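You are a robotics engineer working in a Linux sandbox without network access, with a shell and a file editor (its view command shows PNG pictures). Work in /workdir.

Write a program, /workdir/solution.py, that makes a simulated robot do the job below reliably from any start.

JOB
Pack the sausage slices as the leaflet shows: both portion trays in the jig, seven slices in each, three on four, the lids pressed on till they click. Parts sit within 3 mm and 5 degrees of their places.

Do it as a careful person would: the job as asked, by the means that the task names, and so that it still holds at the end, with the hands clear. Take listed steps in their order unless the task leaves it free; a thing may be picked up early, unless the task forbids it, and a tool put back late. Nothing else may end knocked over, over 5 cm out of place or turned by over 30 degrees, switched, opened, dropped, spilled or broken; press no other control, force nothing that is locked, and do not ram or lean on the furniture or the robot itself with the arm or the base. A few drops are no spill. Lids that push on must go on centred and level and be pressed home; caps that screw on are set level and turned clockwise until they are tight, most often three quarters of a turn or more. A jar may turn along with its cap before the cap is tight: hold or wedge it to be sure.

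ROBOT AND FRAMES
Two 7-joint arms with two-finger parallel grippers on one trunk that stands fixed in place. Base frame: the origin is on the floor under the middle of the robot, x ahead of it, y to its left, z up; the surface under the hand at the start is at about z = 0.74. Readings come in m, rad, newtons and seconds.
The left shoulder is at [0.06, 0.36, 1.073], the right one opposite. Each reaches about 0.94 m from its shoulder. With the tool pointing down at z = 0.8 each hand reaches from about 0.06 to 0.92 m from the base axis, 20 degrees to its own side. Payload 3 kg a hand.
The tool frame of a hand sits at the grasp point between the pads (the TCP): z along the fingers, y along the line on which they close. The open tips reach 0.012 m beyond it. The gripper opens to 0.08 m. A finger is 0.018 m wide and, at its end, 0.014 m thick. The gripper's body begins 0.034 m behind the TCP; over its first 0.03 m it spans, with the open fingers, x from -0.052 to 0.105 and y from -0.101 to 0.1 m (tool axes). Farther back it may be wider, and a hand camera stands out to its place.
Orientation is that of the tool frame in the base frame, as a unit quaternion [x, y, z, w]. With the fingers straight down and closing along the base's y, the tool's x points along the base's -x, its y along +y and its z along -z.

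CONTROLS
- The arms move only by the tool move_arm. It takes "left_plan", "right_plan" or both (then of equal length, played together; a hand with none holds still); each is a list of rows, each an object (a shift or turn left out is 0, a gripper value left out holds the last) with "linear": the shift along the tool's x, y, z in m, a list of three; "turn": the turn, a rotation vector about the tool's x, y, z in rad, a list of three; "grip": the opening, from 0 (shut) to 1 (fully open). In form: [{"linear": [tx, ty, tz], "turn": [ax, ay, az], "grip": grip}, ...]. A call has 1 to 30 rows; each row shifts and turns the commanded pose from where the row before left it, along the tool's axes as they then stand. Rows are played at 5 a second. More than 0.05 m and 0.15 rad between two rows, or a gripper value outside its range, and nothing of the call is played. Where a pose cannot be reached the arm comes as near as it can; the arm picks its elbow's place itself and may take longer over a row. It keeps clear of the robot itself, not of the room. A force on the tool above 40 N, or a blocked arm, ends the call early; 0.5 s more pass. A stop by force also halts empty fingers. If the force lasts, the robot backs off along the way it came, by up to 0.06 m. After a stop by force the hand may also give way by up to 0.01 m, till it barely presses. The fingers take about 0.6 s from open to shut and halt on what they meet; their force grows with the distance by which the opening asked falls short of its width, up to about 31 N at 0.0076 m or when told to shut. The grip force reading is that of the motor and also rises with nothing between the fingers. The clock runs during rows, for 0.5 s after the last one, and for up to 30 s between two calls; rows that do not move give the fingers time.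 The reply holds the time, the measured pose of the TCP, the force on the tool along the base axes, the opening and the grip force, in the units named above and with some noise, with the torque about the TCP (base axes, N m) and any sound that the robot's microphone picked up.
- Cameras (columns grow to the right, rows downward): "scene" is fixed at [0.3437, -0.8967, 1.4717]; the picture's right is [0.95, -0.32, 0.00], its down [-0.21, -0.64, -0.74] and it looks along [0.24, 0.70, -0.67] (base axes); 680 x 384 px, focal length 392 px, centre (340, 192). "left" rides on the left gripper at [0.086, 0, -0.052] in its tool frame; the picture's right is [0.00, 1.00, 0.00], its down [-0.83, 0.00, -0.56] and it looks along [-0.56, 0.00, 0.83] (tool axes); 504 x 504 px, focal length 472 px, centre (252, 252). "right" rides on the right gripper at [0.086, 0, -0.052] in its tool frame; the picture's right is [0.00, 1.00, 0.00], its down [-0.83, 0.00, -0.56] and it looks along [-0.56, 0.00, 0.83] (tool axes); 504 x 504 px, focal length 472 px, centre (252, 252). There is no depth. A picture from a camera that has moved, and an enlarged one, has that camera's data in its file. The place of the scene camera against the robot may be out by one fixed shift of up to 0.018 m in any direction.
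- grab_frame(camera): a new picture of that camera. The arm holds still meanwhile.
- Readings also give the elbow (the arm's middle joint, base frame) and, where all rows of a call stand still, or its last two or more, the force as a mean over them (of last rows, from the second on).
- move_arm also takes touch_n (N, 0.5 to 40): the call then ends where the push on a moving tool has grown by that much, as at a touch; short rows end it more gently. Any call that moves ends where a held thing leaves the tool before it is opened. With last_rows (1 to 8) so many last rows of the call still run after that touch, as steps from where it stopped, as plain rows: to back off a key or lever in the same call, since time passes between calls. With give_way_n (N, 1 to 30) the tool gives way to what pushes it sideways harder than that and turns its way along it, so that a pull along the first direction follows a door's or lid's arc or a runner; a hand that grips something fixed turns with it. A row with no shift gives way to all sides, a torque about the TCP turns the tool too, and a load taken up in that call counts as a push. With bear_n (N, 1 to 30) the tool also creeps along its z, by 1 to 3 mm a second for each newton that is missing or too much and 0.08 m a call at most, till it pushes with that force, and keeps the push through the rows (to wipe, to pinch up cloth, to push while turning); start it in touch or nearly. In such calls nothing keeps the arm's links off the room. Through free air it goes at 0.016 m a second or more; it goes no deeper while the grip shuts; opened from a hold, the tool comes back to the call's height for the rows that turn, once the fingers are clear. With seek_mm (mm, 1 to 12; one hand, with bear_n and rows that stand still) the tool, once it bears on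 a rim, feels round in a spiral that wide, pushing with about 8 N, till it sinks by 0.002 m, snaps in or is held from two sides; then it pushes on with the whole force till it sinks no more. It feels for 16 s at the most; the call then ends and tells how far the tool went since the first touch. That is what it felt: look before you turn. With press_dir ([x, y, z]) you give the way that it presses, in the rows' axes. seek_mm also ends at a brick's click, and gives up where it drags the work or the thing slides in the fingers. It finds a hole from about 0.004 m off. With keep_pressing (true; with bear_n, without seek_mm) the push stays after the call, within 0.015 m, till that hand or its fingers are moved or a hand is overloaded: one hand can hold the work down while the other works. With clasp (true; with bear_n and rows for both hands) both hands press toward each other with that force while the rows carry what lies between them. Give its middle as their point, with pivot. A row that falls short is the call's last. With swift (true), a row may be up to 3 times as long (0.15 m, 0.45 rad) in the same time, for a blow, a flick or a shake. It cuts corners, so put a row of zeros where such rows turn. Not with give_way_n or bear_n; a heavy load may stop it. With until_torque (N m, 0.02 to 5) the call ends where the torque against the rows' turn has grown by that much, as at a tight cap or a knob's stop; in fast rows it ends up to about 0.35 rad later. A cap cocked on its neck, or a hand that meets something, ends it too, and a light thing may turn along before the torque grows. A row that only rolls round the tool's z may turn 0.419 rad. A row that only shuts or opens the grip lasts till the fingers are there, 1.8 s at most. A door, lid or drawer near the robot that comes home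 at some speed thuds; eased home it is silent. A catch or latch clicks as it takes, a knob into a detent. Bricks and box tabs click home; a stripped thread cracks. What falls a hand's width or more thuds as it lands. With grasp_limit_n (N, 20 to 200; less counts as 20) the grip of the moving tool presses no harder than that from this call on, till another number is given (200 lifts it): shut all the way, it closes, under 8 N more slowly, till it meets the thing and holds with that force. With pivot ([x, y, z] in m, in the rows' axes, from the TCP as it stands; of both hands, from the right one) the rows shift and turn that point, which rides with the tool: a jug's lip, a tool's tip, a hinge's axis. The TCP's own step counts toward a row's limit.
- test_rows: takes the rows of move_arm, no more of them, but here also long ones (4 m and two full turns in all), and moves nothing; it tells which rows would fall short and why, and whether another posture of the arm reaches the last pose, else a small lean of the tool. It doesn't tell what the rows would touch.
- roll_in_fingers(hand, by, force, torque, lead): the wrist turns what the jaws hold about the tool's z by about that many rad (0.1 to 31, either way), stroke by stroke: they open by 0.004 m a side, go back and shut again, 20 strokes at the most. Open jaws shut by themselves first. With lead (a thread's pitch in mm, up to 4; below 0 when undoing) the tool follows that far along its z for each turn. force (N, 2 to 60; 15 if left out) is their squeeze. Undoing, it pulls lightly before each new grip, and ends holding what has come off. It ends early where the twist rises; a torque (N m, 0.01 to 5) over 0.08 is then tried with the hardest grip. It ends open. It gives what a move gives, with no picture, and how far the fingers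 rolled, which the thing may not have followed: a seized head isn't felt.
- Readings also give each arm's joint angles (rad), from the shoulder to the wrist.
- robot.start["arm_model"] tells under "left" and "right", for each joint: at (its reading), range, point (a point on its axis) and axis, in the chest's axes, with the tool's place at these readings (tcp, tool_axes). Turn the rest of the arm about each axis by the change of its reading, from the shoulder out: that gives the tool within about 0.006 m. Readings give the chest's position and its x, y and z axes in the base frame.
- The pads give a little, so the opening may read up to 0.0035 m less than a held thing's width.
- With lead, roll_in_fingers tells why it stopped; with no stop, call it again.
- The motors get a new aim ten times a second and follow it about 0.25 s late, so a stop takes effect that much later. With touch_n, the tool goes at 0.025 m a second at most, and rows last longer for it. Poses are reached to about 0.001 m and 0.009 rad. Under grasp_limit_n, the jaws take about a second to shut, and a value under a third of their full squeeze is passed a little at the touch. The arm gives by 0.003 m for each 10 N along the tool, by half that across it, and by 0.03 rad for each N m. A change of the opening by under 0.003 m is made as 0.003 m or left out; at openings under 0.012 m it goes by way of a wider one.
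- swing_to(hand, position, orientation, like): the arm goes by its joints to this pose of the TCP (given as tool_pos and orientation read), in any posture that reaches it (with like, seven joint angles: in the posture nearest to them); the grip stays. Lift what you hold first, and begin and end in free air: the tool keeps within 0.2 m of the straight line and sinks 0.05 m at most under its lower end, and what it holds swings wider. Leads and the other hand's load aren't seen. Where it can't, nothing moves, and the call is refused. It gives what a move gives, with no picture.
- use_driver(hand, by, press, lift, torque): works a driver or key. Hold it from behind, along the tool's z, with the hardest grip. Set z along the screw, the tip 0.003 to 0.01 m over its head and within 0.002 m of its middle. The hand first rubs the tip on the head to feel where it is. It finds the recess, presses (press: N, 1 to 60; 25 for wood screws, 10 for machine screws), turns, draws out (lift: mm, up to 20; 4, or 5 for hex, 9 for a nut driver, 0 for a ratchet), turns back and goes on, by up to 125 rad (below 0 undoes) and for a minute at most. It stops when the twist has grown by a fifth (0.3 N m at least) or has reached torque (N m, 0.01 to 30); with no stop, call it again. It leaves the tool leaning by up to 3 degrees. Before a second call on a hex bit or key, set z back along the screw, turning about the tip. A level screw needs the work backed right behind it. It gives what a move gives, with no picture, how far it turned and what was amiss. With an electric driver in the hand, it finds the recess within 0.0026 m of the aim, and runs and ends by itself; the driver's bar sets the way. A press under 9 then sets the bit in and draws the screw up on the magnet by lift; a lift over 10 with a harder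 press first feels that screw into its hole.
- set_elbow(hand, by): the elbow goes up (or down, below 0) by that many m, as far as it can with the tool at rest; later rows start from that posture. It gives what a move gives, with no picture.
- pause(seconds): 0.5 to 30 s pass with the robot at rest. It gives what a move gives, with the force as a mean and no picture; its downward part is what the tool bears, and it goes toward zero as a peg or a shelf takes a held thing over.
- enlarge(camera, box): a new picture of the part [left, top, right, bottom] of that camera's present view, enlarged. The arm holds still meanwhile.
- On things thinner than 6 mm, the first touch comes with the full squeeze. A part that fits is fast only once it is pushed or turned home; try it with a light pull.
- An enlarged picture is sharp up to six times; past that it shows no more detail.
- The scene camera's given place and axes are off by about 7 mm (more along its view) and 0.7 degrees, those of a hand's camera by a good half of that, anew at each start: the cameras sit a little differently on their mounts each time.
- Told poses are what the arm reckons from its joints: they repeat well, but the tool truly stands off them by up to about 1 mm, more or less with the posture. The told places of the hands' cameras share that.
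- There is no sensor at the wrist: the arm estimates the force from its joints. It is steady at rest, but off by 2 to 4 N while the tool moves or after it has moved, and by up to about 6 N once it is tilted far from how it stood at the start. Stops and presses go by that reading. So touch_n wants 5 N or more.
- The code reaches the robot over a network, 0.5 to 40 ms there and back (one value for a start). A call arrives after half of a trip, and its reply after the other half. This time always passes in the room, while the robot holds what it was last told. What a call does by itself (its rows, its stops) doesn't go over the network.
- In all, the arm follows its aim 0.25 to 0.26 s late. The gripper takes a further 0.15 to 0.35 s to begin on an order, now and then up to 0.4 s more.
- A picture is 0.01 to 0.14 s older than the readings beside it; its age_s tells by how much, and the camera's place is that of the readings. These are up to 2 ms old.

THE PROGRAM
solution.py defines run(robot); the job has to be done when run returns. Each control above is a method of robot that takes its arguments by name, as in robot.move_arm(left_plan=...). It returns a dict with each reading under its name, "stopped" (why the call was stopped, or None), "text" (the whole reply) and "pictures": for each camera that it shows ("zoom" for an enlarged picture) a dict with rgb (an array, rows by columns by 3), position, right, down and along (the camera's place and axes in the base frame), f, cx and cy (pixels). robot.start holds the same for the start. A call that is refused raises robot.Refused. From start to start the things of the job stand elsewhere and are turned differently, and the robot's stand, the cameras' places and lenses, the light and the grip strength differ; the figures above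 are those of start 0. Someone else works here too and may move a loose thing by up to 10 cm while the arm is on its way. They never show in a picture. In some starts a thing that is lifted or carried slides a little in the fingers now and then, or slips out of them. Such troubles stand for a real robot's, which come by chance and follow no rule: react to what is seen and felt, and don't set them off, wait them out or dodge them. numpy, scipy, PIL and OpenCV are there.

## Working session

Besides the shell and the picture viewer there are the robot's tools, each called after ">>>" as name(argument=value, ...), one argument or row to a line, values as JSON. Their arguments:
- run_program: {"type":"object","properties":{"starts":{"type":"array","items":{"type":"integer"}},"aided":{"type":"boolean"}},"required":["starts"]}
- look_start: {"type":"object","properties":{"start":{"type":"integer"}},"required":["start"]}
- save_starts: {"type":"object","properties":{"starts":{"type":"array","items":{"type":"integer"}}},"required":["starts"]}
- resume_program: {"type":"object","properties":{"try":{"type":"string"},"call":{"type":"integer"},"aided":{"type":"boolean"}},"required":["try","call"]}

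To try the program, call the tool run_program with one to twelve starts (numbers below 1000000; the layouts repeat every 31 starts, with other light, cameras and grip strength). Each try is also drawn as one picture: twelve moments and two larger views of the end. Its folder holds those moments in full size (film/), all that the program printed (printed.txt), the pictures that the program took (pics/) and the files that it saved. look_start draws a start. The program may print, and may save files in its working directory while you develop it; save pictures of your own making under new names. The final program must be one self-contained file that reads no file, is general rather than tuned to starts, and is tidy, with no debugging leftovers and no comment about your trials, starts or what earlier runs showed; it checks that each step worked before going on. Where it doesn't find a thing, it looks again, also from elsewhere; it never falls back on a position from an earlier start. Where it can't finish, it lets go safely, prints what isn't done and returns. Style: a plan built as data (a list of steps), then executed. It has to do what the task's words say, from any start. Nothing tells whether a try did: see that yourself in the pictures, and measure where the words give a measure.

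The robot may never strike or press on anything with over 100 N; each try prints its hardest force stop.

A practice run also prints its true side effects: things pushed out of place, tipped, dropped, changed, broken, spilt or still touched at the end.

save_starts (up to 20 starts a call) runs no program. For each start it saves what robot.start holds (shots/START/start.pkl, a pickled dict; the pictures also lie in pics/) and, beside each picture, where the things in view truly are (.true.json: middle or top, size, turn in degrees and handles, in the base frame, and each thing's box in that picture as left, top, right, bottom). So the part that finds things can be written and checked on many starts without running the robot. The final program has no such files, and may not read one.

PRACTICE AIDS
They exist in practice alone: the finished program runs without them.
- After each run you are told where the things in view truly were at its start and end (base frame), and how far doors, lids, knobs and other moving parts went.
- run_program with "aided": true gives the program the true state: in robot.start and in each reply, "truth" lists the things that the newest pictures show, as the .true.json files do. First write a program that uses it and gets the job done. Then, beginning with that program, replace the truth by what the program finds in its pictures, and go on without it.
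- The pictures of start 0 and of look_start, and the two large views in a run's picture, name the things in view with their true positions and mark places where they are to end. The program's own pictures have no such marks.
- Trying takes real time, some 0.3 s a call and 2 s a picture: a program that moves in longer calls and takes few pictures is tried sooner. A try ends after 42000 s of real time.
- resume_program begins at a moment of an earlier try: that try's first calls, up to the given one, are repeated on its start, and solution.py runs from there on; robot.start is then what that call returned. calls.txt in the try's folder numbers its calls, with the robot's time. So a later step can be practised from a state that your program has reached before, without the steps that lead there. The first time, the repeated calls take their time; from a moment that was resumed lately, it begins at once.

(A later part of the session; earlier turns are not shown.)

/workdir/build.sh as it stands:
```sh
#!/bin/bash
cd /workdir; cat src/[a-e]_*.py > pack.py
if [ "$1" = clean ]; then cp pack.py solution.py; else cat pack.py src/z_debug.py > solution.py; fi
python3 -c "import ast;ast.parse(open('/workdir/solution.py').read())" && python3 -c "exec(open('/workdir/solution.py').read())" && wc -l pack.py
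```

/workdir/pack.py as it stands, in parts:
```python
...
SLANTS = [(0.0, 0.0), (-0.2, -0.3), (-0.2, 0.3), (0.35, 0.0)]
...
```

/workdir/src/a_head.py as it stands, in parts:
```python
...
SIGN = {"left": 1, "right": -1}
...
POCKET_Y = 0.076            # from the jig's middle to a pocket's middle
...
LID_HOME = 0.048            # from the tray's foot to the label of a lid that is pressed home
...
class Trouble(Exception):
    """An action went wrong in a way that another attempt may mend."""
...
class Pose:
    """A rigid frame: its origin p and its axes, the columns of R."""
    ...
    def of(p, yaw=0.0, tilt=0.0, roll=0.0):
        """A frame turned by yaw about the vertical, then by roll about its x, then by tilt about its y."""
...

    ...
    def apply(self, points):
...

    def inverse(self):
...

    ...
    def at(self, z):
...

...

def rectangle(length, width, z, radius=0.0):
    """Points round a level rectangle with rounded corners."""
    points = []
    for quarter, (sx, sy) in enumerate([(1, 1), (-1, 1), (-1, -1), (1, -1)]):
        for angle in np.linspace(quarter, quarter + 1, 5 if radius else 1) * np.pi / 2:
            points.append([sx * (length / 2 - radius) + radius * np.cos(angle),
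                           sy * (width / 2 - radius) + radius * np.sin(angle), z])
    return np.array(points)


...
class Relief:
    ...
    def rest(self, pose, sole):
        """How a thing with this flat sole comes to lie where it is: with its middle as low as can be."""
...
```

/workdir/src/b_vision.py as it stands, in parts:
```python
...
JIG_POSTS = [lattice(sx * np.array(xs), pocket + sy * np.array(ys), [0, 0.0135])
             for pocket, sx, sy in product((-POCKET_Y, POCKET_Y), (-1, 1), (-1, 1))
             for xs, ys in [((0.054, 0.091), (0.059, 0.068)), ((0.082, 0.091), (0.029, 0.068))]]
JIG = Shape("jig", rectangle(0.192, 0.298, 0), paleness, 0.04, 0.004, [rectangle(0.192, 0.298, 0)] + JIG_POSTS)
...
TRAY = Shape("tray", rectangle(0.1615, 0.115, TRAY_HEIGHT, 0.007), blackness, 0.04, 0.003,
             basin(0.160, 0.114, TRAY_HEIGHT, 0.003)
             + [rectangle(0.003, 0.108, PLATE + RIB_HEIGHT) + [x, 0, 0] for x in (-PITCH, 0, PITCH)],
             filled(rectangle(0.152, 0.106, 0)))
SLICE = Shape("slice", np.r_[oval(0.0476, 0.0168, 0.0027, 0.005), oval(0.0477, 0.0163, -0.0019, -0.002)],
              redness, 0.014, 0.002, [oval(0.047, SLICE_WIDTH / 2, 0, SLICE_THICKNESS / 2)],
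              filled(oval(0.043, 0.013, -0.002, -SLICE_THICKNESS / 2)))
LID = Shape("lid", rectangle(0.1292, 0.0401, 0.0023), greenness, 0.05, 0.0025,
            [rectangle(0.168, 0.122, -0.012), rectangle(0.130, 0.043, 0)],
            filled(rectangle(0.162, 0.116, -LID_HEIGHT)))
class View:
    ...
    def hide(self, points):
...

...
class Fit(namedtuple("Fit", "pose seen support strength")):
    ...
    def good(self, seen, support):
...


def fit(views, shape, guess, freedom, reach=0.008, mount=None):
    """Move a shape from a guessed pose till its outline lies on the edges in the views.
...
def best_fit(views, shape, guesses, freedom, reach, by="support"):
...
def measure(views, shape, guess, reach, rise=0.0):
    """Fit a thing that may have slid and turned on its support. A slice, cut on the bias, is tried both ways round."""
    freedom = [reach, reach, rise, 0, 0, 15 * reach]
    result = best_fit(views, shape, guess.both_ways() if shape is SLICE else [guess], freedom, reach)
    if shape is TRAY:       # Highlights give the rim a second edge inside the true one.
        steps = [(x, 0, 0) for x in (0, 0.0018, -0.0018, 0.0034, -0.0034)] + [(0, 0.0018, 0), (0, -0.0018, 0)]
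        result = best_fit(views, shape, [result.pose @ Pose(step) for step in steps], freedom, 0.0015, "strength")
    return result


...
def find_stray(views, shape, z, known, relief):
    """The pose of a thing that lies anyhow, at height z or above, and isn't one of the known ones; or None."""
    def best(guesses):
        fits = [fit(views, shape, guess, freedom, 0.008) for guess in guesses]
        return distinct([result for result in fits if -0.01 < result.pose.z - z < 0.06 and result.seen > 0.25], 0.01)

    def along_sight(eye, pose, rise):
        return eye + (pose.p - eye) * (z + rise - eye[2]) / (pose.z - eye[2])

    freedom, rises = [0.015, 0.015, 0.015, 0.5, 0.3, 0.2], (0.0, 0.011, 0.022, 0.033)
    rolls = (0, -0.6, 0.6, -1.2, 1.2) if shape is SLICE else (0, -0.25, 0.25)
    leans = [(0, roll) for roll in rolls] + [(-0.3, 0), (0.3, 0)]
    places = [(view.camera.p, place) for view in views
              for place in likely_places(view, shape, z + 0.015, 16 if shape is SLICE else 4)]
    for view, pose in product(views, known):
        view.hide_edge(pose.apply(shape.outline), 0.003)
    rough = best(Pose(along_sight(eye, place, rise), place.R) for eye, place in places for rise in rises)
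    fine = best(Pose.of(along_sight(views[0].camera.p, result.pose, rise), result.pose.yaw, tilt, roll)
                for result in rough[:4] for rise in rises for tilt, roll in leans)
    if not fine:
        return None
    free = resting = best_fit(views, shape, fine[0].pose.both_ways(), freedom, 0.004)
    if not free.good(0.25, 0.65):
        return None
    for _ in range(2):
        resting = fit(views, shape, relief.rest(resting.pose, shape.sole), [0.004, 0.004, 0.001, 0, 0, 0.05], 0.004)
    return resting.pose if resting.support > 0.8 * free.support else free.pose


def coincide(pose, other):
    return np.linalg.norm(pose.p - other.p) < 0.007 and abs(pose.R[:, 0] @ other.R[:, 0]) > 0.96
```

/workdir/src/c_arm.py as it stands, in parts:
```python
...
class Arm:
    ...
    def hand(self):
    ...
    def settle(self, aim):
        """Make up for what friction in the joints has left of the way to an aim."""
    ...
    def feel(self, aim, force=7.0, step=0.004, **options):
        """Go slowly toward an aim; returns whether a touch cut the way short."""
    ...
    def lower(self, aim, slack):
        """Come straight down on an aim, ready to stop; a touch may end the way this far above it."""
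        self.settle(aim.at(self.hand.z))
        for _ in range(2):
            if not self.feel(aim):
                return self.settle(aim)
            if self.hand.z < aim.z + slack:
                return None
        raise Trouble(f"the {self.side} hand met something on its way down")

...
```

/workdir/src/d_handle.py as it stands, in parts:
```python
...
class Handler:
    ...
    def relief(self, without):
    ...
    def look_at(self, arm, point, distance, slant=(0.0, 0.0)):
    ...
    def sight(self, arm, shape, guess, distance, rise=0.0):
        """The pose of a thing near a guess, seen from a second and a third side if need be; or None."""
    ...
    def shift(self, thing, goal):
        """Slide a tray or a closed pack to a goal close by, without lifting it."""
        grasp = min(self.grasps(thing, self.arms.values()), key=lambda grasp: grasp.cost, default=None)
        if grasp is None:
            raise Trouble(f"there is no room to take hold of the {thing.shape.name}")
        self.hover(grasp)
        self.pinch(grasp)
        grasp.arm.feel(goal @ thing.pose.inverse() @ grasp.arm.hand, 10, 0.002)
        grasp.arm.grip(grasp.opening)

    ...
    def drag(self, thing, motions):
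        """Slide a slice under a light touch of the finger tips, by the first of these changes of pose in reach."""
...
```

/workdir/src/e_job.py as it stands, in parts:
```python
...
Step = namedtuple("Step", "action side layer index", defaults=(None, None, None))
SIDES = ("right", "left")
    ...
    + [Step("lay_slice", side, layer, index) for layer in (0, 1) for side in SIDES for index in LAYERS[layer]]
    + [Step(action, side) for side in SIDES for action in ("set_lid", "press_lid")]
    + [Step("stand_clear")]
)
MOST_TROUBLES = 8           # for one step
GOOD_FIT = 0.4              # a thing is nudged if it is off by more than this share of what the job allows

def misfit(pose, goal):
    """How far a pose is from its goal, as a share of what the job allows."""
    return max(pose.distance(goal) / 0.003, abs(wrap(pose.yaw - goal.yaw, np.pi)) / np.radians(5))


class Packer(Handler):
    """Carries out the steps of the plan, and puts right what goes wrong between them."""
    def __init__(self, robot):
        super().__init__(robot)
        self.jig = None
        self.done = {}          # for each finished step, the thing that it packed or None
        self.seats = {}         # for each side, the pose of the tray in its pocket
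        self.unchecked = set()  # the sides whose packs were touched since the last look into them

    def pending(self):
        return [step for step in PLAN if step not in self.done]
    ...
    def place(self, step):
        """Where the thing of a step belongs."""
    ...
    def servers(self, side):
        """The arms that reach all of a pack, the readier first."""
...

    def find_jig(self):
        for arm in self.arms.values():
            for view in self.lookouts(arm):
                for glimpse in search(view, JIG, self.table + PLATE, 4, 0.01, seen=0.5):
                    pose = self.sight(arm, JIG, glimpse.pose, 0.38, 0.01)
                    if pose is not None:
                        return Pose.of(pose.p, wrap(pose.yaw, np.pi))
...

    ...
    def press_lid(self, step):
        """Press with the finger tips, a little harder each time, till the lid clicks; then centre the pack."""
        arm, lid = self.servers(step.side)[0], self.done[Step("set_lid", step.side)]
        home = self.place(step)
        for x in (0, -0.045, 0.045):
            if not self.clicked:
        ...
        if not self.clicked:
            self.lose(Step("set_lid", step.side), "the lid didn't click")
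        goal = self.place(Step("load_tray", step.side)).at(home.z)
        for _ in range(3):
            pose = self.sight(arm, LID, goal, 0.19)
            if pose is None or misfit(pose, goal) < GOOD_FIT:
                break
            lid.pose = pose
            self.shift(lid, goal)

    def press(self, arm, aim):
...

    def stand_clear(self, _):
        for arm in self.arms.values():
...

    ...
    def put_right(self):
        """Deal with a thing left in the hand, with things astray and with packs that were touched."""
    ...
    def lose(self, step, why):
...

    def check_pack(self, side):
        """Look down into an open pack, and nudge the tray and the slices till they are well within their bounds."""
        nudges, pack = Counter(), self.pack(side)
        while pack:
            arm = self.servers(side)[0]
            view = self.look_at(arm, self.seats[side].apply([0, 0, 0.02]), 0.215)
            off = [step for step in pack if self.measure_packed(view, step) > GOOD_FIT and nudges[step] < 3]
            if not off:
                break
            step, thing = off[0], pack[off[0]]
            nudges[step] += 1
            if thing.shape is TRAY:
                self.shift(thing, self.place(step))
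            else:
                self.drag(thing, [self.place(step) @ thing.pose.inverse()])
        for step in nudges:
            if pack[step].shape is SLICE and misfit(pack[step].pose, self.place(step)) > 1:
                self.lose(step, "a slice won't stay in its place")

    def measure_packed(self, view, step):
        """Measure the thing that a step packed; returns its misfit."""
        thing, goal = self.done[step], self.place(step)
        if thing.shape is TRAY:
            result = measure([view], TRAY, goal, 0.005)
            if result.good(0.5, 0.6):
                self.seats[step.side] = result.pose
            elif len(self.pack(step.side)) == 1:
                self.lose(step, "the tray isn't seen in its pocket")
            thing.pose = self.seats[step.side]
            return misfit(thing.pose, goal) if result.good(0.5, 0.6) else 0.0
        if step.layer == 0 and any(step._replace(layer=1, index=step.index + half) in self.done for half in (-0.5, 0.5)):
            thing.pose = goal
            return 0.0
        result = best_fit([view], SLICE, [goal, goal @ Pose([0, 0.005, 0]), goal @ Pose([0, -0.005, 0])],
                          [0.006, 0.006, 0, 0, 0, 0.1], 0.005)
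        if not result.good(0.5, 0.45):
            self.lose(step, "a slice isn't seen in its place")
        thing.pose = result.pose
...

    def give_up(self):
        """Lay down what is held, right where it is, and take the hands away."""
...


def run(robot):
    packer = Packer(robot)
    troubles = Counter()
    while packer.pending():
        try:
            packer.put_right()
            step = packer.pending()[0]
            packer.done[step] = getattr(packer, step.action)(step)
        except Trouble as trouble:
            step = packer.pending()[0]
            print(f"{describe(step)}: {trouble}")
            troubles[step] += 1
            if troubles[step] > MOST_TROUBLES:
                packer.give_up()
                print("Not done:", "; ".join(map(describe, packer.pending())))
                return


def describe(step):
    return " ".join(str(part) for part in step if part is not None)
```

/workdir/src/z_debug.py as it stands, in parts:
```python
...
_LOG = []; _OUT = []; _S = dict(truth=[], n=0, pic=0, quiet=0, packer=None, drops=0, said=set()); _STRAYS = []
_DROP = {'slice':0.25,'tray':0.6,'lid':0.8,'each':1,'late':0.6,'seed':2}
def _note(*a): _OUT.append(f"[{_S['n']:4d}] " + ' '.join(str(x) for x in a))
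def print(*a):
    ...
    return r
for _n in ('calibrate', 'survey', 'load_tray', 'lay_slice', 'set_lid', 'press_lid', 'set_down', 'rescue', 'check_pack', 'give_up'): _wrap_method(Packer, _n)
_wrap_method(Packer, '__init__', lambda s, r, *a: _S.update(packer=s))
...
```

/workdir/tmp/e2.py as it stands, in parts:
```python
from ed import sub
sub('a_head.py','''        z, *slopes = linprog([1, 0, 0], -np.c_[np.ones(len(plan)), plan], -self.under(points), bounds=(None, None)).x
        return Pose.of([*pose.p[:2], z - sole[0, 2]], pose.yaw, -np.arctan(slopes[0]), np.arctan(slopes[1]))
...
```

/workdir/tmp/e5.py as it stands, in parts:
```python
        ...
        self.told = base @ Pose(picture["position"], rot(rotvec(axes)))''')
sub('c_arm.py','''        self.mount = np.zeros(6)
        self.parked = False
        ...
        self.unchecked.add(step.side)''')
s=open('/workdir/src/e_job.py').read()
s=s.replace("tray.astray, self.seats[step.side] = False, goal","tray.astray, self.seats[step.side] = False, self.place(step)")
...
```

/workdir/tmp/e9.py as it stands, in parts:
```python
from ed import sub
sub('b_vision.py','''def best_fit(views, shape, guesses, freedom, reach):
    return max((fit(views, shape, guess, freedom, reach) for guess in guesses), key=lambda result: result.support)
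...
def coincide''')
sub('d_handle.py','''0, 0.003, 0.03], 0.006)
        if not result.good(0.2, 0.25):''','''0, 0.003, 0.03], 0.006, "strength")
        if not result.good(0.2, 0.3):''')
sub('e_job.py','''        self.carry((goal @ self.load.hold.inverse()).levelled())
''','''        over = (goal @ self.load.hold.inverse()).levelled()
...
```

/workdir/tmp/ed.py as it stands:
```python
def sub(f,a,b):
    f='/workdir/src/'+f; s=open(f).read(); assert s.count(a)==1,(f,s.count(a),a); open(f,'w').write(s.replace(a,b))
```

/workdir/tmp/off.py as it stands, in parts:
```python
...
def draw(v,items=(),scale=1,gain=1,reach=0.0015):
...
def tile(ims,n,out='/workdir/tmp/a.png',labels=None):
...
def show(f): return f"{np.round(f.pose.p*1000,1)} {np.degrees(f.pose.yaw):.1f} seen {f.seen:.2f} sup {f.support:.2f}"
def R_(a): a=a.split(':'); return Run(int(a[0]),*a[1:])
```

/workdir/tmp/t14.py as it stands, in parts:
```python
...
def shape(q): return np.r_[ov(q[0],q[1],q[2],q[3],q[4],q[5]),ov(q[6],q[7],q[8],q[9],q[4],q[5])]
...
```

```bash
cd /workdir/tmp && python3 - <<'E'
from ed import sub
sub('c_arm.py','''        for _ in range(2):
            if not self.feel(aim):
                return self.settle(aim)
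            if self.hand.z < aim.z + slack:
                return None
        raise Trouble(f"the {self.side} hand met something on its way down")
''','''        if not self.feel(aim):
            self.settle(aim)
        elif self.hand.z > aim.z + slack and self.feel(aim) and self.hand.z > aim.z + slack:
            raise Trouble(f"the {self.side} hand met something on its way down")
''')
sub('b_vision.py','''    for _ in range(2):
        resting = fit(views, shape, relief.rest(resting.pose, shape.sole), [0.004, 0.004, 0.001, 0, 0, 0.05], 0.004)
''','''    for _ in range(2):
        rests = [relief.rest(resting.pose @ Pose(step), shape.sole) for step in cross(0.002, 0.002)]
        resting = best_fit(views, shape, rests, [0.004, 0.004, 0.001, 0, 0, 0.05], 0.004)
''')
sub('b_vision.py','''        steps = [(x, 0, 0) for x in (0, 0.0018, -0.0018, 0.0034, -0.0034)] + [(0, 0.0018, 0), (0, -0.0018, 0)]
''','''        steps = cross(0.0018, 0.0018) + [(0.0034, 0, 0), (-0.0034, 0, 0)]
''')
sub('a_head.py','''def rectangle(''','''def cross(x, y):
    return [(0, 0, 0), (x, 0, 0), (-x, 0, 0), (0, y, 0), (0, -y, 0)]


def rectangle(''')
sub('d_handle.py','''"""Slide a tray or a closed pack to a goal close by, without lifting it."""''','''"""Slide a thing to a goal close by, without lifting it."""''')
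sub('e_job.py','''for action in ("set_lid", "press_lid")]''','''for action in ("set_lid", "press_lid", "centre_pack")]''')
sub('e_job.py','''till the lid clicks; then centre the pack."""
        arm, lid = self.servers(step.side)[0], self.done[Step("set_lid", step.side)]
        home = self.place(step)
''','''till the lid clicks."""
        arm, home = self.servers(step.side)[0], self.place(step)
''')
sub('e_job.py','''        goal = self.place(Step("load_tray", step.side)).at(home.z)
        for _ in range(3):
            pose = self.sight(arm, LID, goal, 0.19)
            if pose is None or misfit(pose, goal) < GOOD_FIT:
                break
            lid.pose = pose
            self.shift(lid, goal)
''','')
sub('e_job.py','''    def stand_clear(self, _):''','''    def centre_pack(self, step):
        """Slide a closed pack to the middle of its pocket, which is measured in the same picture."""
        lid = self.done[Step("set_lid", step.side)]
        for nudges_left in (3, 2, 1, 0):
            view = self.look_at(self.servers(step.side)[0], self.place(step).p, 0.30)
            label = measure([view], LID, self.place(step), 0.006)
            for post in JIG_POSTS:
                view.hide(self.jig.apply(post))
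            for seat in self.seats.values():
                view.hide(seat.apply(np.r_[rectangle(0.16, 0.114, 0), rectangle(0.17, 0.124, 0.036)]))
            plate = measure([view], JIG, self.jig, 0.005)
            if not label.good(0.6, 0.6):
                raise Trouble("the lid isn't seen on its tray")
            jig = plate.pose if plate.good(0.1, 0.7) else self.jig
            lid.pose, goal = label.pose, jig @ Pose([0, SIGN[step.side] * POCKET_Y, LID_HOME])
            if misfit(lid.pose, goal) < (0.3 if nudges_left else 1):
                return
            if nudges_left:
                self.shift(lid, goal @ Pose.of([0, 0, 0], 0))
        raise Trouble("the pack won't stay in the middle of its pocket")

    def stand_clear(self, _):''')
sub('e_job.py','self.shift(lid, goal @ Pose.of([0, 0, 0], 0))','self.shift(lid, goal)')
s=open('/workdir/src/e_job.py').read()
i=s.index('    def check_pack'); j=s.index('    def give_up')
s=s[:i]+'''    def check_pack(self, side):
        """Look down into an open pack, and nudge the slices that aren't well within their bounds."""
        pack, nudges = self.pack(side), Counter()
        slices = [step for step in pack if step.action == "lay_slice"]
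        while pack:
            view = self.look_at(self.servers(side)[0], self.seats[side].apply([0, 0, 0.02]), 0.215)
            self.measure_tray(view, Step("load_tray", side))
            off = [step for step in slices if self.measure_slice(view, step) > GOOD_FIT and nudges[step] < 3]
            if not off:
                break
            nudges[off[0]] += 1
            self.drag(pack[off[0]], [self.place(off[0]) @ pack[off[0]].pose.inverse()])
        for step in nudges:
            if misfit(pack[step].pose, self.place(step)) > 1:
                self.lose(step, "a slice won't stay in its place")

    def measure_tray(self, view, step):
        result = measure([view], TRAY, self.place(step), 0.005)
        if result.good(0.5, 0.6):
            self.seats[step.side] = result.pose
        elif len(self.pack(step.side)) == 1:
            self.lose(step, "the tray isn't seen in its pocket")
        self.done[step].pose = self.seats[step.side]

    def measure_slice(self, view, step):
        """Measure a packed slice, unless another lies on it; returns its misfit."""
        thing = self.done[step]
        thing.pose = goal = self.place(step)
        if not any(step._replace(layer=step.layer + 1, index=step.index + half) in self.done for half in (-0.5, 0.5)):
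            guesses = [goal @ Pose([0, y, 0]) for y in (0, 0.005, -0.005)]
            result = best_fit([view], SLICE, guesses, [0.006, 0.006, 0, 0, 0, 0.1], 0.005)
            if not result.good(0.5, 0.45):
                self.lose(step, "a slice isn't seen in its place")
            thing.pose = result.pose
        return misfit(thing.pose, goal)

'''+s[j:]
open('/workdir/src/e_job.py','w').write(s)
sub('z_debug.py',"'press_lid', 'set_down'","'press_lid', 'centre_pack', 'set_down'")
E
cd /workdir && ./build.sh && cd tmp && python3 smoke.py 25:9 300; tail -3 /tmp/smoke/notes.txt | cut -c1-150
cat > cp.py <<'E'
# relative measure of pack and jig on old end views
from off import *
ims=[]
for run in ('25:11','25:10','25:9','25:6'):
    r=R_(run); J=r.jig['right']
    for n in sorted(r.file)[-1:]:
        v=r.view(n); sg=1; home=J@Pose([0,sg*POCKET_Y,LID_HOME]); L=measure([v],LID,home,0.006)
        for p in JIG_POSTS: v.hide(J.apply(p))
        for s in (-1,1): v.hide((J@Pose([0,s*POCKET_Y,0])).apply(np.r_[rectangle(0.16,0.114,0),rectangle(0.17,0.124,0.036)]))
        P=measure([v],JIG,J,0.005); print(run,n,show(L),'|',show(P),J.p)
        ims.append(draw(v,[(LID,L.pose),(JIG,P.pose)]))
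tile(ims,4)
E
python3 cp.py
```

```text
1300 pack.py
replayed 300
[ 292] PRINT lay_slice left 0 -1.5: the right arm was stopped: TEST DROP left the tool
[ 294] rescue slice
[ 301] real 28 s drops 3
25:11 1366 [631.7  -0.6 792.1] 0.1 seen 1.00 sup 1.00 | [631.9 -76.7 744.1] 0.1 seen 0.02 sup 1.00 [ 0.6315 -0.0767  0.7441]
25:10 1159 [579.  -52.6 792.2] 1.0 seen 1.00 sup 0.97 | [ 580.3 -129.   744.2] 0.4 seen 0.03 sup 1.00 [ 0.5799 -0.129   0.7442]
25:9 902 [630.2 -52.9 791.7] -0.1 seen 1.00 sup 1.00 | [ 631.3 -129.1  743.7] 0.2 seen 0.01 sup 1.00 [ 0.6309 -0.1291  0.7437]
25:6 1127 [580.  -53.7 791.9] 0.5 seen 1.00 sup 0.97 | [ 580.1 -129.5  743.9] 0.3 seen 0.03 sup 1.00 [ 0.58   -0.1295  0.7439]
```

```bash
cd /workdir/tmp && python3 - <<'E'
from ed import sub
sub('e_job.py','''    + [Step(action, side) for side in SIDES for action in ("set_lid", "press_lid", "centre_pack")]
''','''    + [Step(action, side) for side in SIDES for action in ("set_lid", "press_lid")]
    + [Step("centre_pack", side) for side in SIDES]
''')
sub('e_job.py','''        self.unchecked = set()  # the sides whose packs were touched since the last look into them
''','''        self.unchecked = set()  # the sides whose packs were touched since the last look into them
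        self.troubles = Counter()
''')
sub('e_job.py','''    def find_jig(self):''','''    def look_at_pack(self, side, height, distance):
        """A view down on a pack, from a little elsewhere after each trouble with the present step."""
        slant = np.array(SLANTS[self.troubles[self.pending()[0]] % len(SLANTS)]) / 2
        return self.look_at(self.servers(side)[0], self.seats[side].apply([0, 0, height]), distance, slant)

    def find_jig(self):''')
sub('e_job.py','self.look_at(self.servers(step.side)[0], self.place(step).p, 0.30)','self.look_at_pack(step.side, LID_HOME, 0.30)')
sub('e_job.py','self.look_at(self.servers(side)[0], self.seats[side].apply([0, 0, 0.02]), 0.215)','self.look_at_pack(side, 0.02, 0.215)')
s=open('/workdir/src/e_job.py').read()
i=s.index('def run(robot)')
s=s[:i]+'''def run(robot):
    packer = Packer(robot)
    while packer.pending():
        try:
            packer.put_right()
            step = packer.pending()[0]
            packer.done[step] = getattr(packer, step.action)(step)
        except Trouble as trouble:
            step = packer.pending()[0]
            print(f"{describe(step)}: {trouble}")
            packer.troubles[step] += 1
            if packer.troubles[step] > MOST_TROUBLES:
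                packer.give_up()
                print("Not done:", "; ".join(map(describe, packer.pending())))
                return
'''
s=s.replace('''def misfit(''','''def describe(step):
    return " ".join(str(part) for part in step if part is not None)


def misfit(''',1)
open('/workdir/src/e_job.py','w').write(s)
sub('z_debug.py',"'late':0.6,'seed':2","'late':0.5,'seed':3")
E
cd /workdir && ./build.sh && cd tmp && python3 smoke.py 25:9 300; tail -3 /tmp/smoke/notes.txt | cut -c1-150
```

```text
1306 pack.py
diverged at 234 move_arm grab_frame
[ 230] PRINT lay_slice right 0 -0.5: the right arm fell short of [ 0.69  -0.205  0.815]
[ 230] check_pack right
[ 234] real 28 s drops 2
```

>>> run_program(
  starts=[11,12,13,14],
  aided=true,
)

```text
start 11: the program ran to its end; ended at 1910 s after 1085 calls; force stops 0; side effects: none; picture: runs/026_start11/film.png
truly, at the start (base frame, m): portion tray middle [0.518, 0.162, 0.756], turned -89.0 degrees; frozen sausage slice middle [0.825, 0.355, 0.749], turned -1.0 degrees; frozen sausage slice middle [0.82, 0.294, 0.749], turned 177.0 degrees; frozen sausage slice middle [0.829, 0.233, 0.749], turned 4.0 degrees; frozen sausage slice middle [0.828, 0.172, 0.749], turned -177.0 degrees; frozen sausage slice middle [0.827, 0.111, 0.749], turned 4.0 degrees; frozen sausage slice middle [0.832, 0.05, 0.749], turned 177.0 degrees; frozen sausage slice middle [0.832, -0.011, 0.749], turned -3.0 degrees; portion tray middle [0.615, -0.33, 0.756], turned -98.0 degrees; frozen sausage slice middle [0.832, -0.144, 0.749], turned 3.0 degrees; frozen sausage slice middle [0.828, -0.205, 0.749], turned -177.0 degrees; frozen sausage slice middle [0.828, -0.266, 0.749], turned -1.0 degrees; frozen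 sausage slice middle [0.834, -0.327, 0.749], turned 178.0 degrees; frozen sausage slice middle [0.829, -0.388, 0.749], turned -5.0 degrees; frozen sausage slice middle [0.831, -0.449, 0.749], turned 179.0 degrees; frozen sausage slice middle [0.824, -0.51, 0.749], turned 1.0 degrees
truly, at the end (base frame, m): portion tray middle [0.631, -0.002, 0.76], turned -90.0 degrees; frozen sausage slice middle [0.651, -0.002, 0.753], turned -90.0 degrees; frozen sausage slice middle [0.69, -0.003, 0.753], turned -90.0 degrees; frozen sausage slice middle [0.612, -0.003, 0.753], turned -90.0 degrees; frozen sausage slice middle [0.67, -0.154, 0.764], turned -90.0 degrees; frozen sausage slice middle [0.632, -0.154, 0.764], turned -89.0 degrees; frozen sausage slice middle [0.671, -0.002, 0.764], turned -90.0 degrees; frozen sausage slice middle [0.631, -0.001, 0.764], turned -90.0 degrees; portion tray middle [0.631, -0.154, 0.76], turned -90.0 degrees; frozen sausage slice middle [0.594, -0.002, 0.764], turned -90.0 degrees; frozen sausage slice middle [0.575, -0.004, 0.753], turned -89.0 degrees; frozen sausage slice middle [0.69, -0.154, 0.753], turned -90.0 degrees; frozen sausage slice middle [0.612, -0.153, 0.753], turned -90.0 degrees; frozen sausage slice middle [0.574, -0.154, 0.753], turned -90.0 degrees; frozen sausage slice middle [0.65, -0.154, 0.753], turned -90.0 degrees; frozen sausage slice middle [0.593, -0.154, 0.764], turned -90.0 degrees

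start 12: the program ran to its end; ended at 1451 s after 831 calls; force stops 0; side effects: none; picture: runs/026_start12/film.png
truly, at the start (base frame, m): portion tray middle [0.567, 0.161, 0.756], turned -87.0 degrees; frozen sausage slice middle [0.772, 0.336, 0.749], turned -2.0 degrees; frozen sausage slice middle [0.766, 0.275, 0.749], turned 176.0 degrees; frozen sausage slice middle [0.774, 0.214, 0.749], turned 3.0 degrees; frozen sausage slice middle [0.773, 0.153, 0.749], turned -178.0 degrees; frozen sausage slice middle [0.771, 0.092, 0.749], turned 3.0 degrees; frozen sausage slice middle [0.775, 0.031, 0.749], turned 176.0 degrees; frozen sausage slice middle [0.775, -0.03, 0.749], turned -4.0 degrees; portion tray middle [0.525, -0.295, 0.756], turned -101.0 degrees; frozen sausage slice middle [0.769, -0.15, 0.749], turned -2.0 degrees; frozen sausage slice middle [0.76, -0.21, 0.749], turned 178.0 degrees; frozen sausage slice middle [0.755, -0.271, 0.749], turned -6.0 degrees; frozen sausage slice middle [0.756, -0.332, 0.749], turned 174.0 degrees; frozen sausage slice middle [0.746, -0.392, 0.749], turned -9.0 degrees; frozen sausage slice middle [0.744, -0.453, 0.749], turned 175.0 degrees; frozen sausage slice middle [0.732, -0.514, 0.749], turned -3.0 degrees
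truly, at the end (base frame, m): portion tray middle [0.582, -0.002, 0.76], turned -90.0 degrees; frozen sausage slice middle [0.544, -0.002, 0.764], turned -90.0 degrees; frozen sausage slice middle [0.525, -0.154, 0.753], turned -89.0 degrees; frozen sausage slice middle [0.64, -0.154, 0.753], turned -90.0 degrees; frozen sausage slice middle [0.563, -0.154, 0.753], turned -90.0 degrees; frozen sausage slice middle [0.62, -0.154, 0.764], turned -90.0 degrees; frozen sausage slice middle [0.581, -0.155, 0.764], turned -90.0 degrees; portion tray middle [0.582, -0.154, 0.76], turned -90.0 degrees; frozen sausage slice middle [0.543, -0.154, 0.764], turned -90.0 degrees; frozen sausage slice middle [0.601, -0.002, 0.753], turned -89.0 degrees; frozen sausage slice middle [0.563, -0.002, 0.753], turned -90.0 degrees; frozen sausage slice middle [0.64, -0.002, 0.753], turned -90.0 degrees; frozen sausage slice middle [0.601, -0.152, 0.753], turned -90.0 degrees; frozen sausage slice middle [0.525, -0.002, 0.753], turned -90.0 degrees; tray lid middle [0.383, -0.401, 0.751], turned -93.0 degrees
[831] Not done: set_lid right; press_lid right; set_lid left; press_lid left; centre_pack right; centre_pack left; stand_clear

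start 13: the program ran to its end; ended at 1390 s after 773 calls; force stops 0; side effects: none; picture: runs/026_start13/film.png
truly, at the start (base frame, m): portion tray middle [0.561, 0.098, 0.756], turned -81.0 degrees; frozen sausage slice middle [0.821, 0.295, 0.749], turned -1.0 degrees; frozen sausage slice middle [0.816, 0.234, 0.749], turned 177.0 degrees; frozen sausage slice middle [0.825, 0.173, 0.749], turned 4.0 degrees; frozen sausage slice middle [0.824, 0.112, 0.749], turned -177.0 degrees; frozen sausage slice middle [0.824, 0.051, 0.749], turned 4.0 degrees; frozen sausage slice middle [0.829, -0.01, 0.749], turned 177.0 degrees; frozen sausage slice middle [0.829, -0.071, 0.749], turned -3.0 degrees; portion tray middle [0.645, -0.386, 0.756], turned 8.0 degrees; frozen sausage slice middle [0.822, -0.194, 0.749], turned 5.0 degrees; frozen sausage slice middle [0.821, -0.255, 0.749], turned -175.0 degrees; frozen sausage slice middle [0.823, -0.316, 0.749], turned 1.0 degrees; frozen sausage slice middle [0.832, -0.377, 0.749], turned -179.0 degrees; frozen sausage slice middle [0.83, -0.438, 0.749], turned -2.0 degrees; frozen sausage slice middle [0.835, -0.498, 0.749], turned -178.0 degrees; frozen sausage slice middle [0.831, -0.56, 0.749], turned 4.0 degrees
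truly, at the end (base frame, m): portion tray middle [0.632, -0.054, 0.76], turned -90.0 degrees; frozen sausage slice middle [0.631, -0.205, 0.764], turned -90.0 degrees; frozen sausage slice middle [0.69, -0.053, 0.753], turned -90.0 degrees; frozen sausage slice middle [0.613, -0.053, 0.753], turned -90.0 degrees; frozen sausage slice middle [0.594, -0.205, 0.764], turned -91.0 degrees; frozen sausage slice middle [0.593, -0.054, 0.764], turned -91.0 degrees; frozen sausage slice middle [0.669, -0.054, 0.764], turned -90.0 degrees; portion tray middle [0.632, -0.206, 0.76], turned 90.0 degrees; frozen sausage slice middle [0.652, -0.053, 0.753], turned -91.0 degrees; frozen sausage slice middle [0.69, -0.206, 0.753], turned -90.0 degrees; frozen sausage slice middle [0.574, -0.205, 0.753], turned -90.0 degrees; frozen sausage slice middle [0.612, -0.205, 0.753], turned -90.0 degrees; frozen sausage slice middle [0.651, -0.206, 0.753], turned -90.0 degrees; frozen sausage slice middle [0.575, -0.053, 0.753], turned -89.0 degrees; frozen sausage slice middle [0.67, -0.206, 0.764], turned -90.0 degrees; tray lid middle [0.633, 0.283, 0.751], turned -161.0 degrees
[773] Not done: set_lid right; press_lid right; set_lid left; press_lid left; centre_pack right; centre_pack left; stand_clear

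start 14: the program ran to its end; ended at 1760 s after 962 calls; force stops 0; side effects: none; picture: runs/026_start14/film.png
truly, at the start (base frame, m): portion tray middle [0.581, 0.228, 0.756], turned -92.0 degrees; frozen sausage slice middle [0.813, 0.434, 0.749], turned -2.0 degrees; frozen sausage slice middle [0.815, 0.312, 0.749], turned 3.0 degrees; frozen sausage slice middle [0.814, 0.251, 0.749], turned -178.0 degrees; frozen sausage slice middle [0.812, 0.19, 0.749], turned 3.0 degrees; frozen sausage slice middle [0.817, 0.129, 0.749], turned 176.0 degrees; frozen sausage slice middle [0.816, 0.068, 0.749], turned -4.0 degrees; portion tray middle [0.5, -0.263, 0.756], turned 135.0 degrees; frozen sausage slice middle [0.823, -0.091, 0.749], turned 4.0 degrees; frozen sausage slice middle [0.82, -0.152, 0.749], turned -176.0 degrees; frozen sausage slice middle [0.822, -0.213, 0.749], turned 0.0 degrees; frozen sausage slice middle [0.829, -0.274, 0.749], turned 180.0 degrees; frozen sausage slice middle [0.826, -0.335, 0.749], turned -3.0 degrees; frozen sausage slice middle [0.83, -0.396, 0.749], turned -179.0 degrees; frozen sausage slice middle [0.824, -0.457, 0.749], turned 3.0 degrees; tray lid middle [0.544, 0.409, 0.751], turned 119.0 degrees
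truly, at the end (base frame, m): portion tray middle [0.631, 0.048, 0.76], turned -90.0 degrees; frozen sausage slice middle [0.67, -0.104, 0.764], turned -90.0 degrees; frozen sausage slice middle [0.573, -0.104, 0.753], turned -91.0 degrees; frozen sausage slice middle [0.689, -0.103, 0.753], turned -90.0 degrees; frozen sausage slice middle [0.612, -0.104, 0.753], turned -91.0 degrees; frozen sausage slice middle [0.651, -0.103, 0.753], turned -91.0 degrees; frozen sausage slice middle [0.631, -0.103, 0.764], turned -90.0 degrees; frozen sausage slice middle [0.632, 0.047, 0.764], turned -91.0 degrees; portion tray middle [0.631, -0.104, 0.76], turned 90.0 degrees; frozen sausage slice middle [0.67, 0.047, 0.764], turned -91.0 degrees; frozen sausage slice middle [0.593, 0.047, 0.764], turned -90.0 degrees; frozen sausage slice middle [0.65, 0.047, 0.753], turned -89.0 degrees; frozen sausage slice middle [0.612, 0.047, 0.753], turned -91.0 degrees; frozen sausage slice middle [0.575, 0.047, 0.753], turned -90.0 degrees; frozen sausage slice middle [0.688, 0.047, 0.753], turned -90.0 degrees; frozen sausage slice middle [0.593, -0.104, 0.764], turned -89.0 degrees
```

```bash
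cd /workdir/tmp; python3 fin.py 26:11 26:14 | cut -c1-150; for s in 11 14; do echo == $s $(grep -c DRAG ../runs/026_start$s/notes.txt) drags; python3 notes.py 26:$s 0 9999 | grep -E "PRINT|real|hardest|force on" | grep -v "TEST DROP" | cut -c1-130; python3 notes.py 26:$s 0 9999 | sed -n '/centre_pack/,$p' | grep -vE "STOP|grasp|pinch"| cut -c1-100; done; echo; python3 notes.py 26:12 745 9999 | cut -c1-150;  python3 notes.py 26:13 690 9999 | cut -c1-150
```

```text
26:11 jig est [631.4 -76.7 744.2] -0.03 true None
   tray [-0.3 -1.3] rel x [ 0.7  0.5  0.2  1.  -0.2  0.5  1.2] y [0. 0. 1. 0. 0. 0. 0.] max rel 1.2 abs 1.6
   tray [-0.4 -1.3] rel x [1.7 1.5 0.2 0.  0.8 1.5 1.2] y [-2.  0. -1.  1.  0.  0. -1.] max rel 2.7 abs 3.5
26:14 jig est [630.7 -28.1 744.5] 0.21 true None
   tray [0.  0.1] rel x [-0.3  0.5  0.2  0.   0.8  0.5  0.2] y [0. 0. 0. 1. 1. 0. 1.] max rel 1.3 abs 1.3
   tray [0.6 0.1] rel x [ 1.7  0.5  0.2  1.  -0.2  0.5 -0.8] y [-1. -1. -1. -1. -1. -1. -1.] max rel 2.0 abs 2.5
['portion tray', 'frozen sausage slice', 'tray lid']
== 11 16 drags
[ 83] PRINT load_tray right: a tray is no longer where it was seen
[ 888] PRINT set_lid right: the lid doesn't lie centred on its tray
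[ 979] PRINT set_lid left: the lid doesn't lie centred on its tray
[1085] real 2065 s drops 7
[1058] centre_pack right
[1062] measure lid moved [-0.5,3.1,0] 0.2 seen 1.00 sup 0.93 
[1062] measure jig moved [0.9,1.1,0] 0.4 seen 0.16 sup 0.75 
[1062] centre_pack left
[1064] measure lid moved [1.3,0.1,0] 0.3 seen 1.00 sup 0.95 
[1064] measure jig moved [1.3,0.5,0] 0.1 seen 0.21 sup 1.00 
[1064] SHIFT lid [1.1,-0.1,0]
[1074] measure lid moved [1.6,0.8,0] 0.2 seen 1.00 sup 0.94 
[1074] measure jig moved [1.3,0.5,0] 0.0 seen 0.21 sup 0.99 
[1074] SHIFT lid [0.7,-0.8,0]
[1084] measure lid moved [2.1,1,0] 0.2 seen 1.00 sup 0.94 
[1084] measure jig moved [1.3,0.7,0] -0.1 seen 0.26 sup 0.99 
[1085] real 2065 s drops 7
== 14 12 drags
[ 962] real 1937 s drops 8
[ 948] centre_pack right
[ 950] measure lid moved [-0.2,0.8,0] -0.2 seen 1.00 sup 0.99 
[ 950] measure jig moved [0.9,0.5,0] 0 seen 0.26 sup 1.00 
[ 950] centre_pack left
[ 952] measure lid moved [-0.3,0.4,0] 0.1 seen 1.00 sup 0.99 
[ 952] measure jig moved [0.6,0,0] 0.1 seen 0.13 sup 1.00 
[ 952] SHIFT lid [-0.6,-0.9,0]
[ 961] measure lid moved [-0.4,-0.5,0] 0.2 seen 1.00 sup 0.98 
[ 961] measure jig moved [0.6,-0.6,0] 0.1 seen 0.21 sup 1.00 
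[ 962] real 1937 s drops 8

[ 750] measure tray moved [1.8,1.1,0] -0.1 seen 0.98 sup 0.98 ERR [0.2,0.9,0.1] 0.2 tilt 0/0
[ 750] best_fit slice moved [-0.9,0.6,0] 0.5 seen 1.00 sup 0.93 ERR [0.2,1.5,-0.9] -0.3 tilt 0/0
[ 750] set_lid right
[ 752] measure lid moved [0.9,1.3,0] 0.0 seen 1.00 sup 0.85 
[ 755] measure lid moved [0.4,-0.7,0] -0.1 seen 1.00 sup 0.84 
[ 755] grasp right [410,-450,764] [-3,0,0] open 0.062 hold [0,0,-2]
[ 758] pinch 0.0375 12.6
[ 760] right STOP TEST DROP left the tool [582.4,-153.8,811.6] [-1.6,0.9,-1.5] 0.0515
[ 760] PRINT set_lid right: the right arm was stopped: TEST DROP left the tool
[ 762] rescue lid
[ 771] stray lid 6s [555,-203,793] [0,-2,6] 
[ 773] grasp right [555,-204,795] [0,-2,6] open 0.062 hold [0,0,-2]
[ 776] pinch 0.0378 11.7
[ 776] set_down
[ 781] rescue lid
[ 790] stray lid 6s [410,-449,759] [-2,0,0] 
[ 792] measure tray moved [1.2,0.8,0] 0.0 seen 1.00 sup 0.74 ERR [0.5,0.5,0.1] 0.3 tilt 0/0
[ 792] best_fit slice moved [-0.7,-0.7,0] -0.3 seen 1.00 sup 0.94 ERR [0.8,0.9,-0.9] 0 tilt 0/0
[ 792] set_lid right
[ 794] measure lid moved [-0.3,0.8,0] -0.1 seen 1.00 sup 0.99 
[ 797] measure lid moved [0,0,0] 0.0 seen 1.00 sup 0.00 
[ 797] PRINT set_lid right: a lid is no longer where it was seen
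[ 797] rescue lid
[ 806] stray lid 5s [383,-401,759] [-2,0,0] 
[ 806] set_lid right
[ 812] PRINT set_lid right: the right arm fell short of [ 0.358 -0.376 0.92 ]
[ 812] set_lid right
[ 818] PRINT set_lid right: the right arm fell short of [ 0.358 -0.376 0.92 ]
[ 818] set_lid right
[ 824] PRINT set_lid right: the right arm fell short of [ 0.358 -0.376 0.92 ]
[ 824] set_lid right
[ 830] PRINT set_lid right: the right arm fell short of [ 0.358 -0.376 0.92 ]
[ 830] give_up
[ 831] PRINT Not done: set_lid right; press_lid right; set_lid left; press_lid left; centre_pack right; centre_pack left; stand_clear
[ 831] real 1641 s drops 8
[ 690] measure slice moved [0,0.4,0] 0 seen 1.00 sup 0.98 ERR [-0.7,0.6,0.3] -0.1 tilt 0/0
[ 690] grasp right [828,-10,761] [177,26,0] open 0.046 hold [5,0,-11]
[ 695] pinch 0.0308 11.4
[ 695] set_down
[ 704] measure slice moved [0,0.2,0] -0.2 seen 1.00 sup 1.00 ERR [-0.3,-0.4,0.3] -0.2 tilt 0/0
[ 706] measure slice moved [0.1,0.2,0] 0.0 seen 1.00 sup 1.00 ERR [-0.2,-0.2,0.3] -0.2 tilt 0/0
[ 706] grasp right [820,-254,758] [5,0,0] open 0.046 hold [0,0,-9]
[ 709] pinch 0.0308 11.8
[ 711] in hand
[ 712] best_fit slice moved [-0.6,0.8,-0.1] 1.1 seen 0.40 sup 0.91 ERR [-0.8,-0.2,0.1] 0.9 tilt 0/0
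[ 719] measure tray moved [1.3,-0.4,0] 0 seen 0.99 sup 0.98 ERR [0.5,1,0.3] 0.1 tilt 0/0
[ 719] best_fit slice moved [1.8,-0.7,0] -1.4 seen 1.00 sup 0.98 ERR [0.3,0.3,-0.7] -0.3 tilt 0/0
[ 719] DRAG [634,-54,763] [-1.8,0.7,0] 1.4
[ 722] right STOP touch [634.8,-53.8,780.7] [-0.7,0.1,2.2] 0.0141
[ 726] measure tray moved [0.2,-1,0] 0.0 seen 1.00 sup 0.99 ERR [-0.6,0.4,0.3] 0.1 tilt 0/0
[ 726] best_fit slice moved [-0.2,-0.3,0] -0.3 seen 1.00 sup 0.98 ERR [-0.7,0.1,-0.7] -0.2 tilt 0/0
[ 726] set_lid right
[ 728] measure lid moved [-1.2,-0.3,0] 0.0 seen 1.00 sup 0.94 
[ 734] PRINT set_lid right: the right arm fell short of [ 0.589 -0.599 0.815]
[ 734] set_lid right
[ 740] PRINT set_lid right: the right arm fell short of [ 0.589 -0.563 0.923]
[ 740] set_lid right
[ 746] PRINT set_lid right: the right arm fell short of [ 0.589 -0.563 0.923]
[ 746] set_lid right
[ 752] PRINT set_lid right: the right arm fell short of [ 0.589 -0.563 0.923]
[ 752] set_lid right
[ 758] PRINT set_lid right: the right arm fell short of [ 0.589 -0.563 0.923]
[ 758] set_lid right
[ 764] PRINT set_lid right: the right arm fell short of [ 0.589 -0.563 0.923]
[ 764] give_up
[ 773] PRINT the right arm fell short of [ 0.42 -0.48 1.03]
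[ 773] PRINT Not done: set_lid right; press_lid right; set_lid left; press_lid left; centre_pack right; centre_pack left; stand_clear
[ 773] real 1553 s drops 4
```

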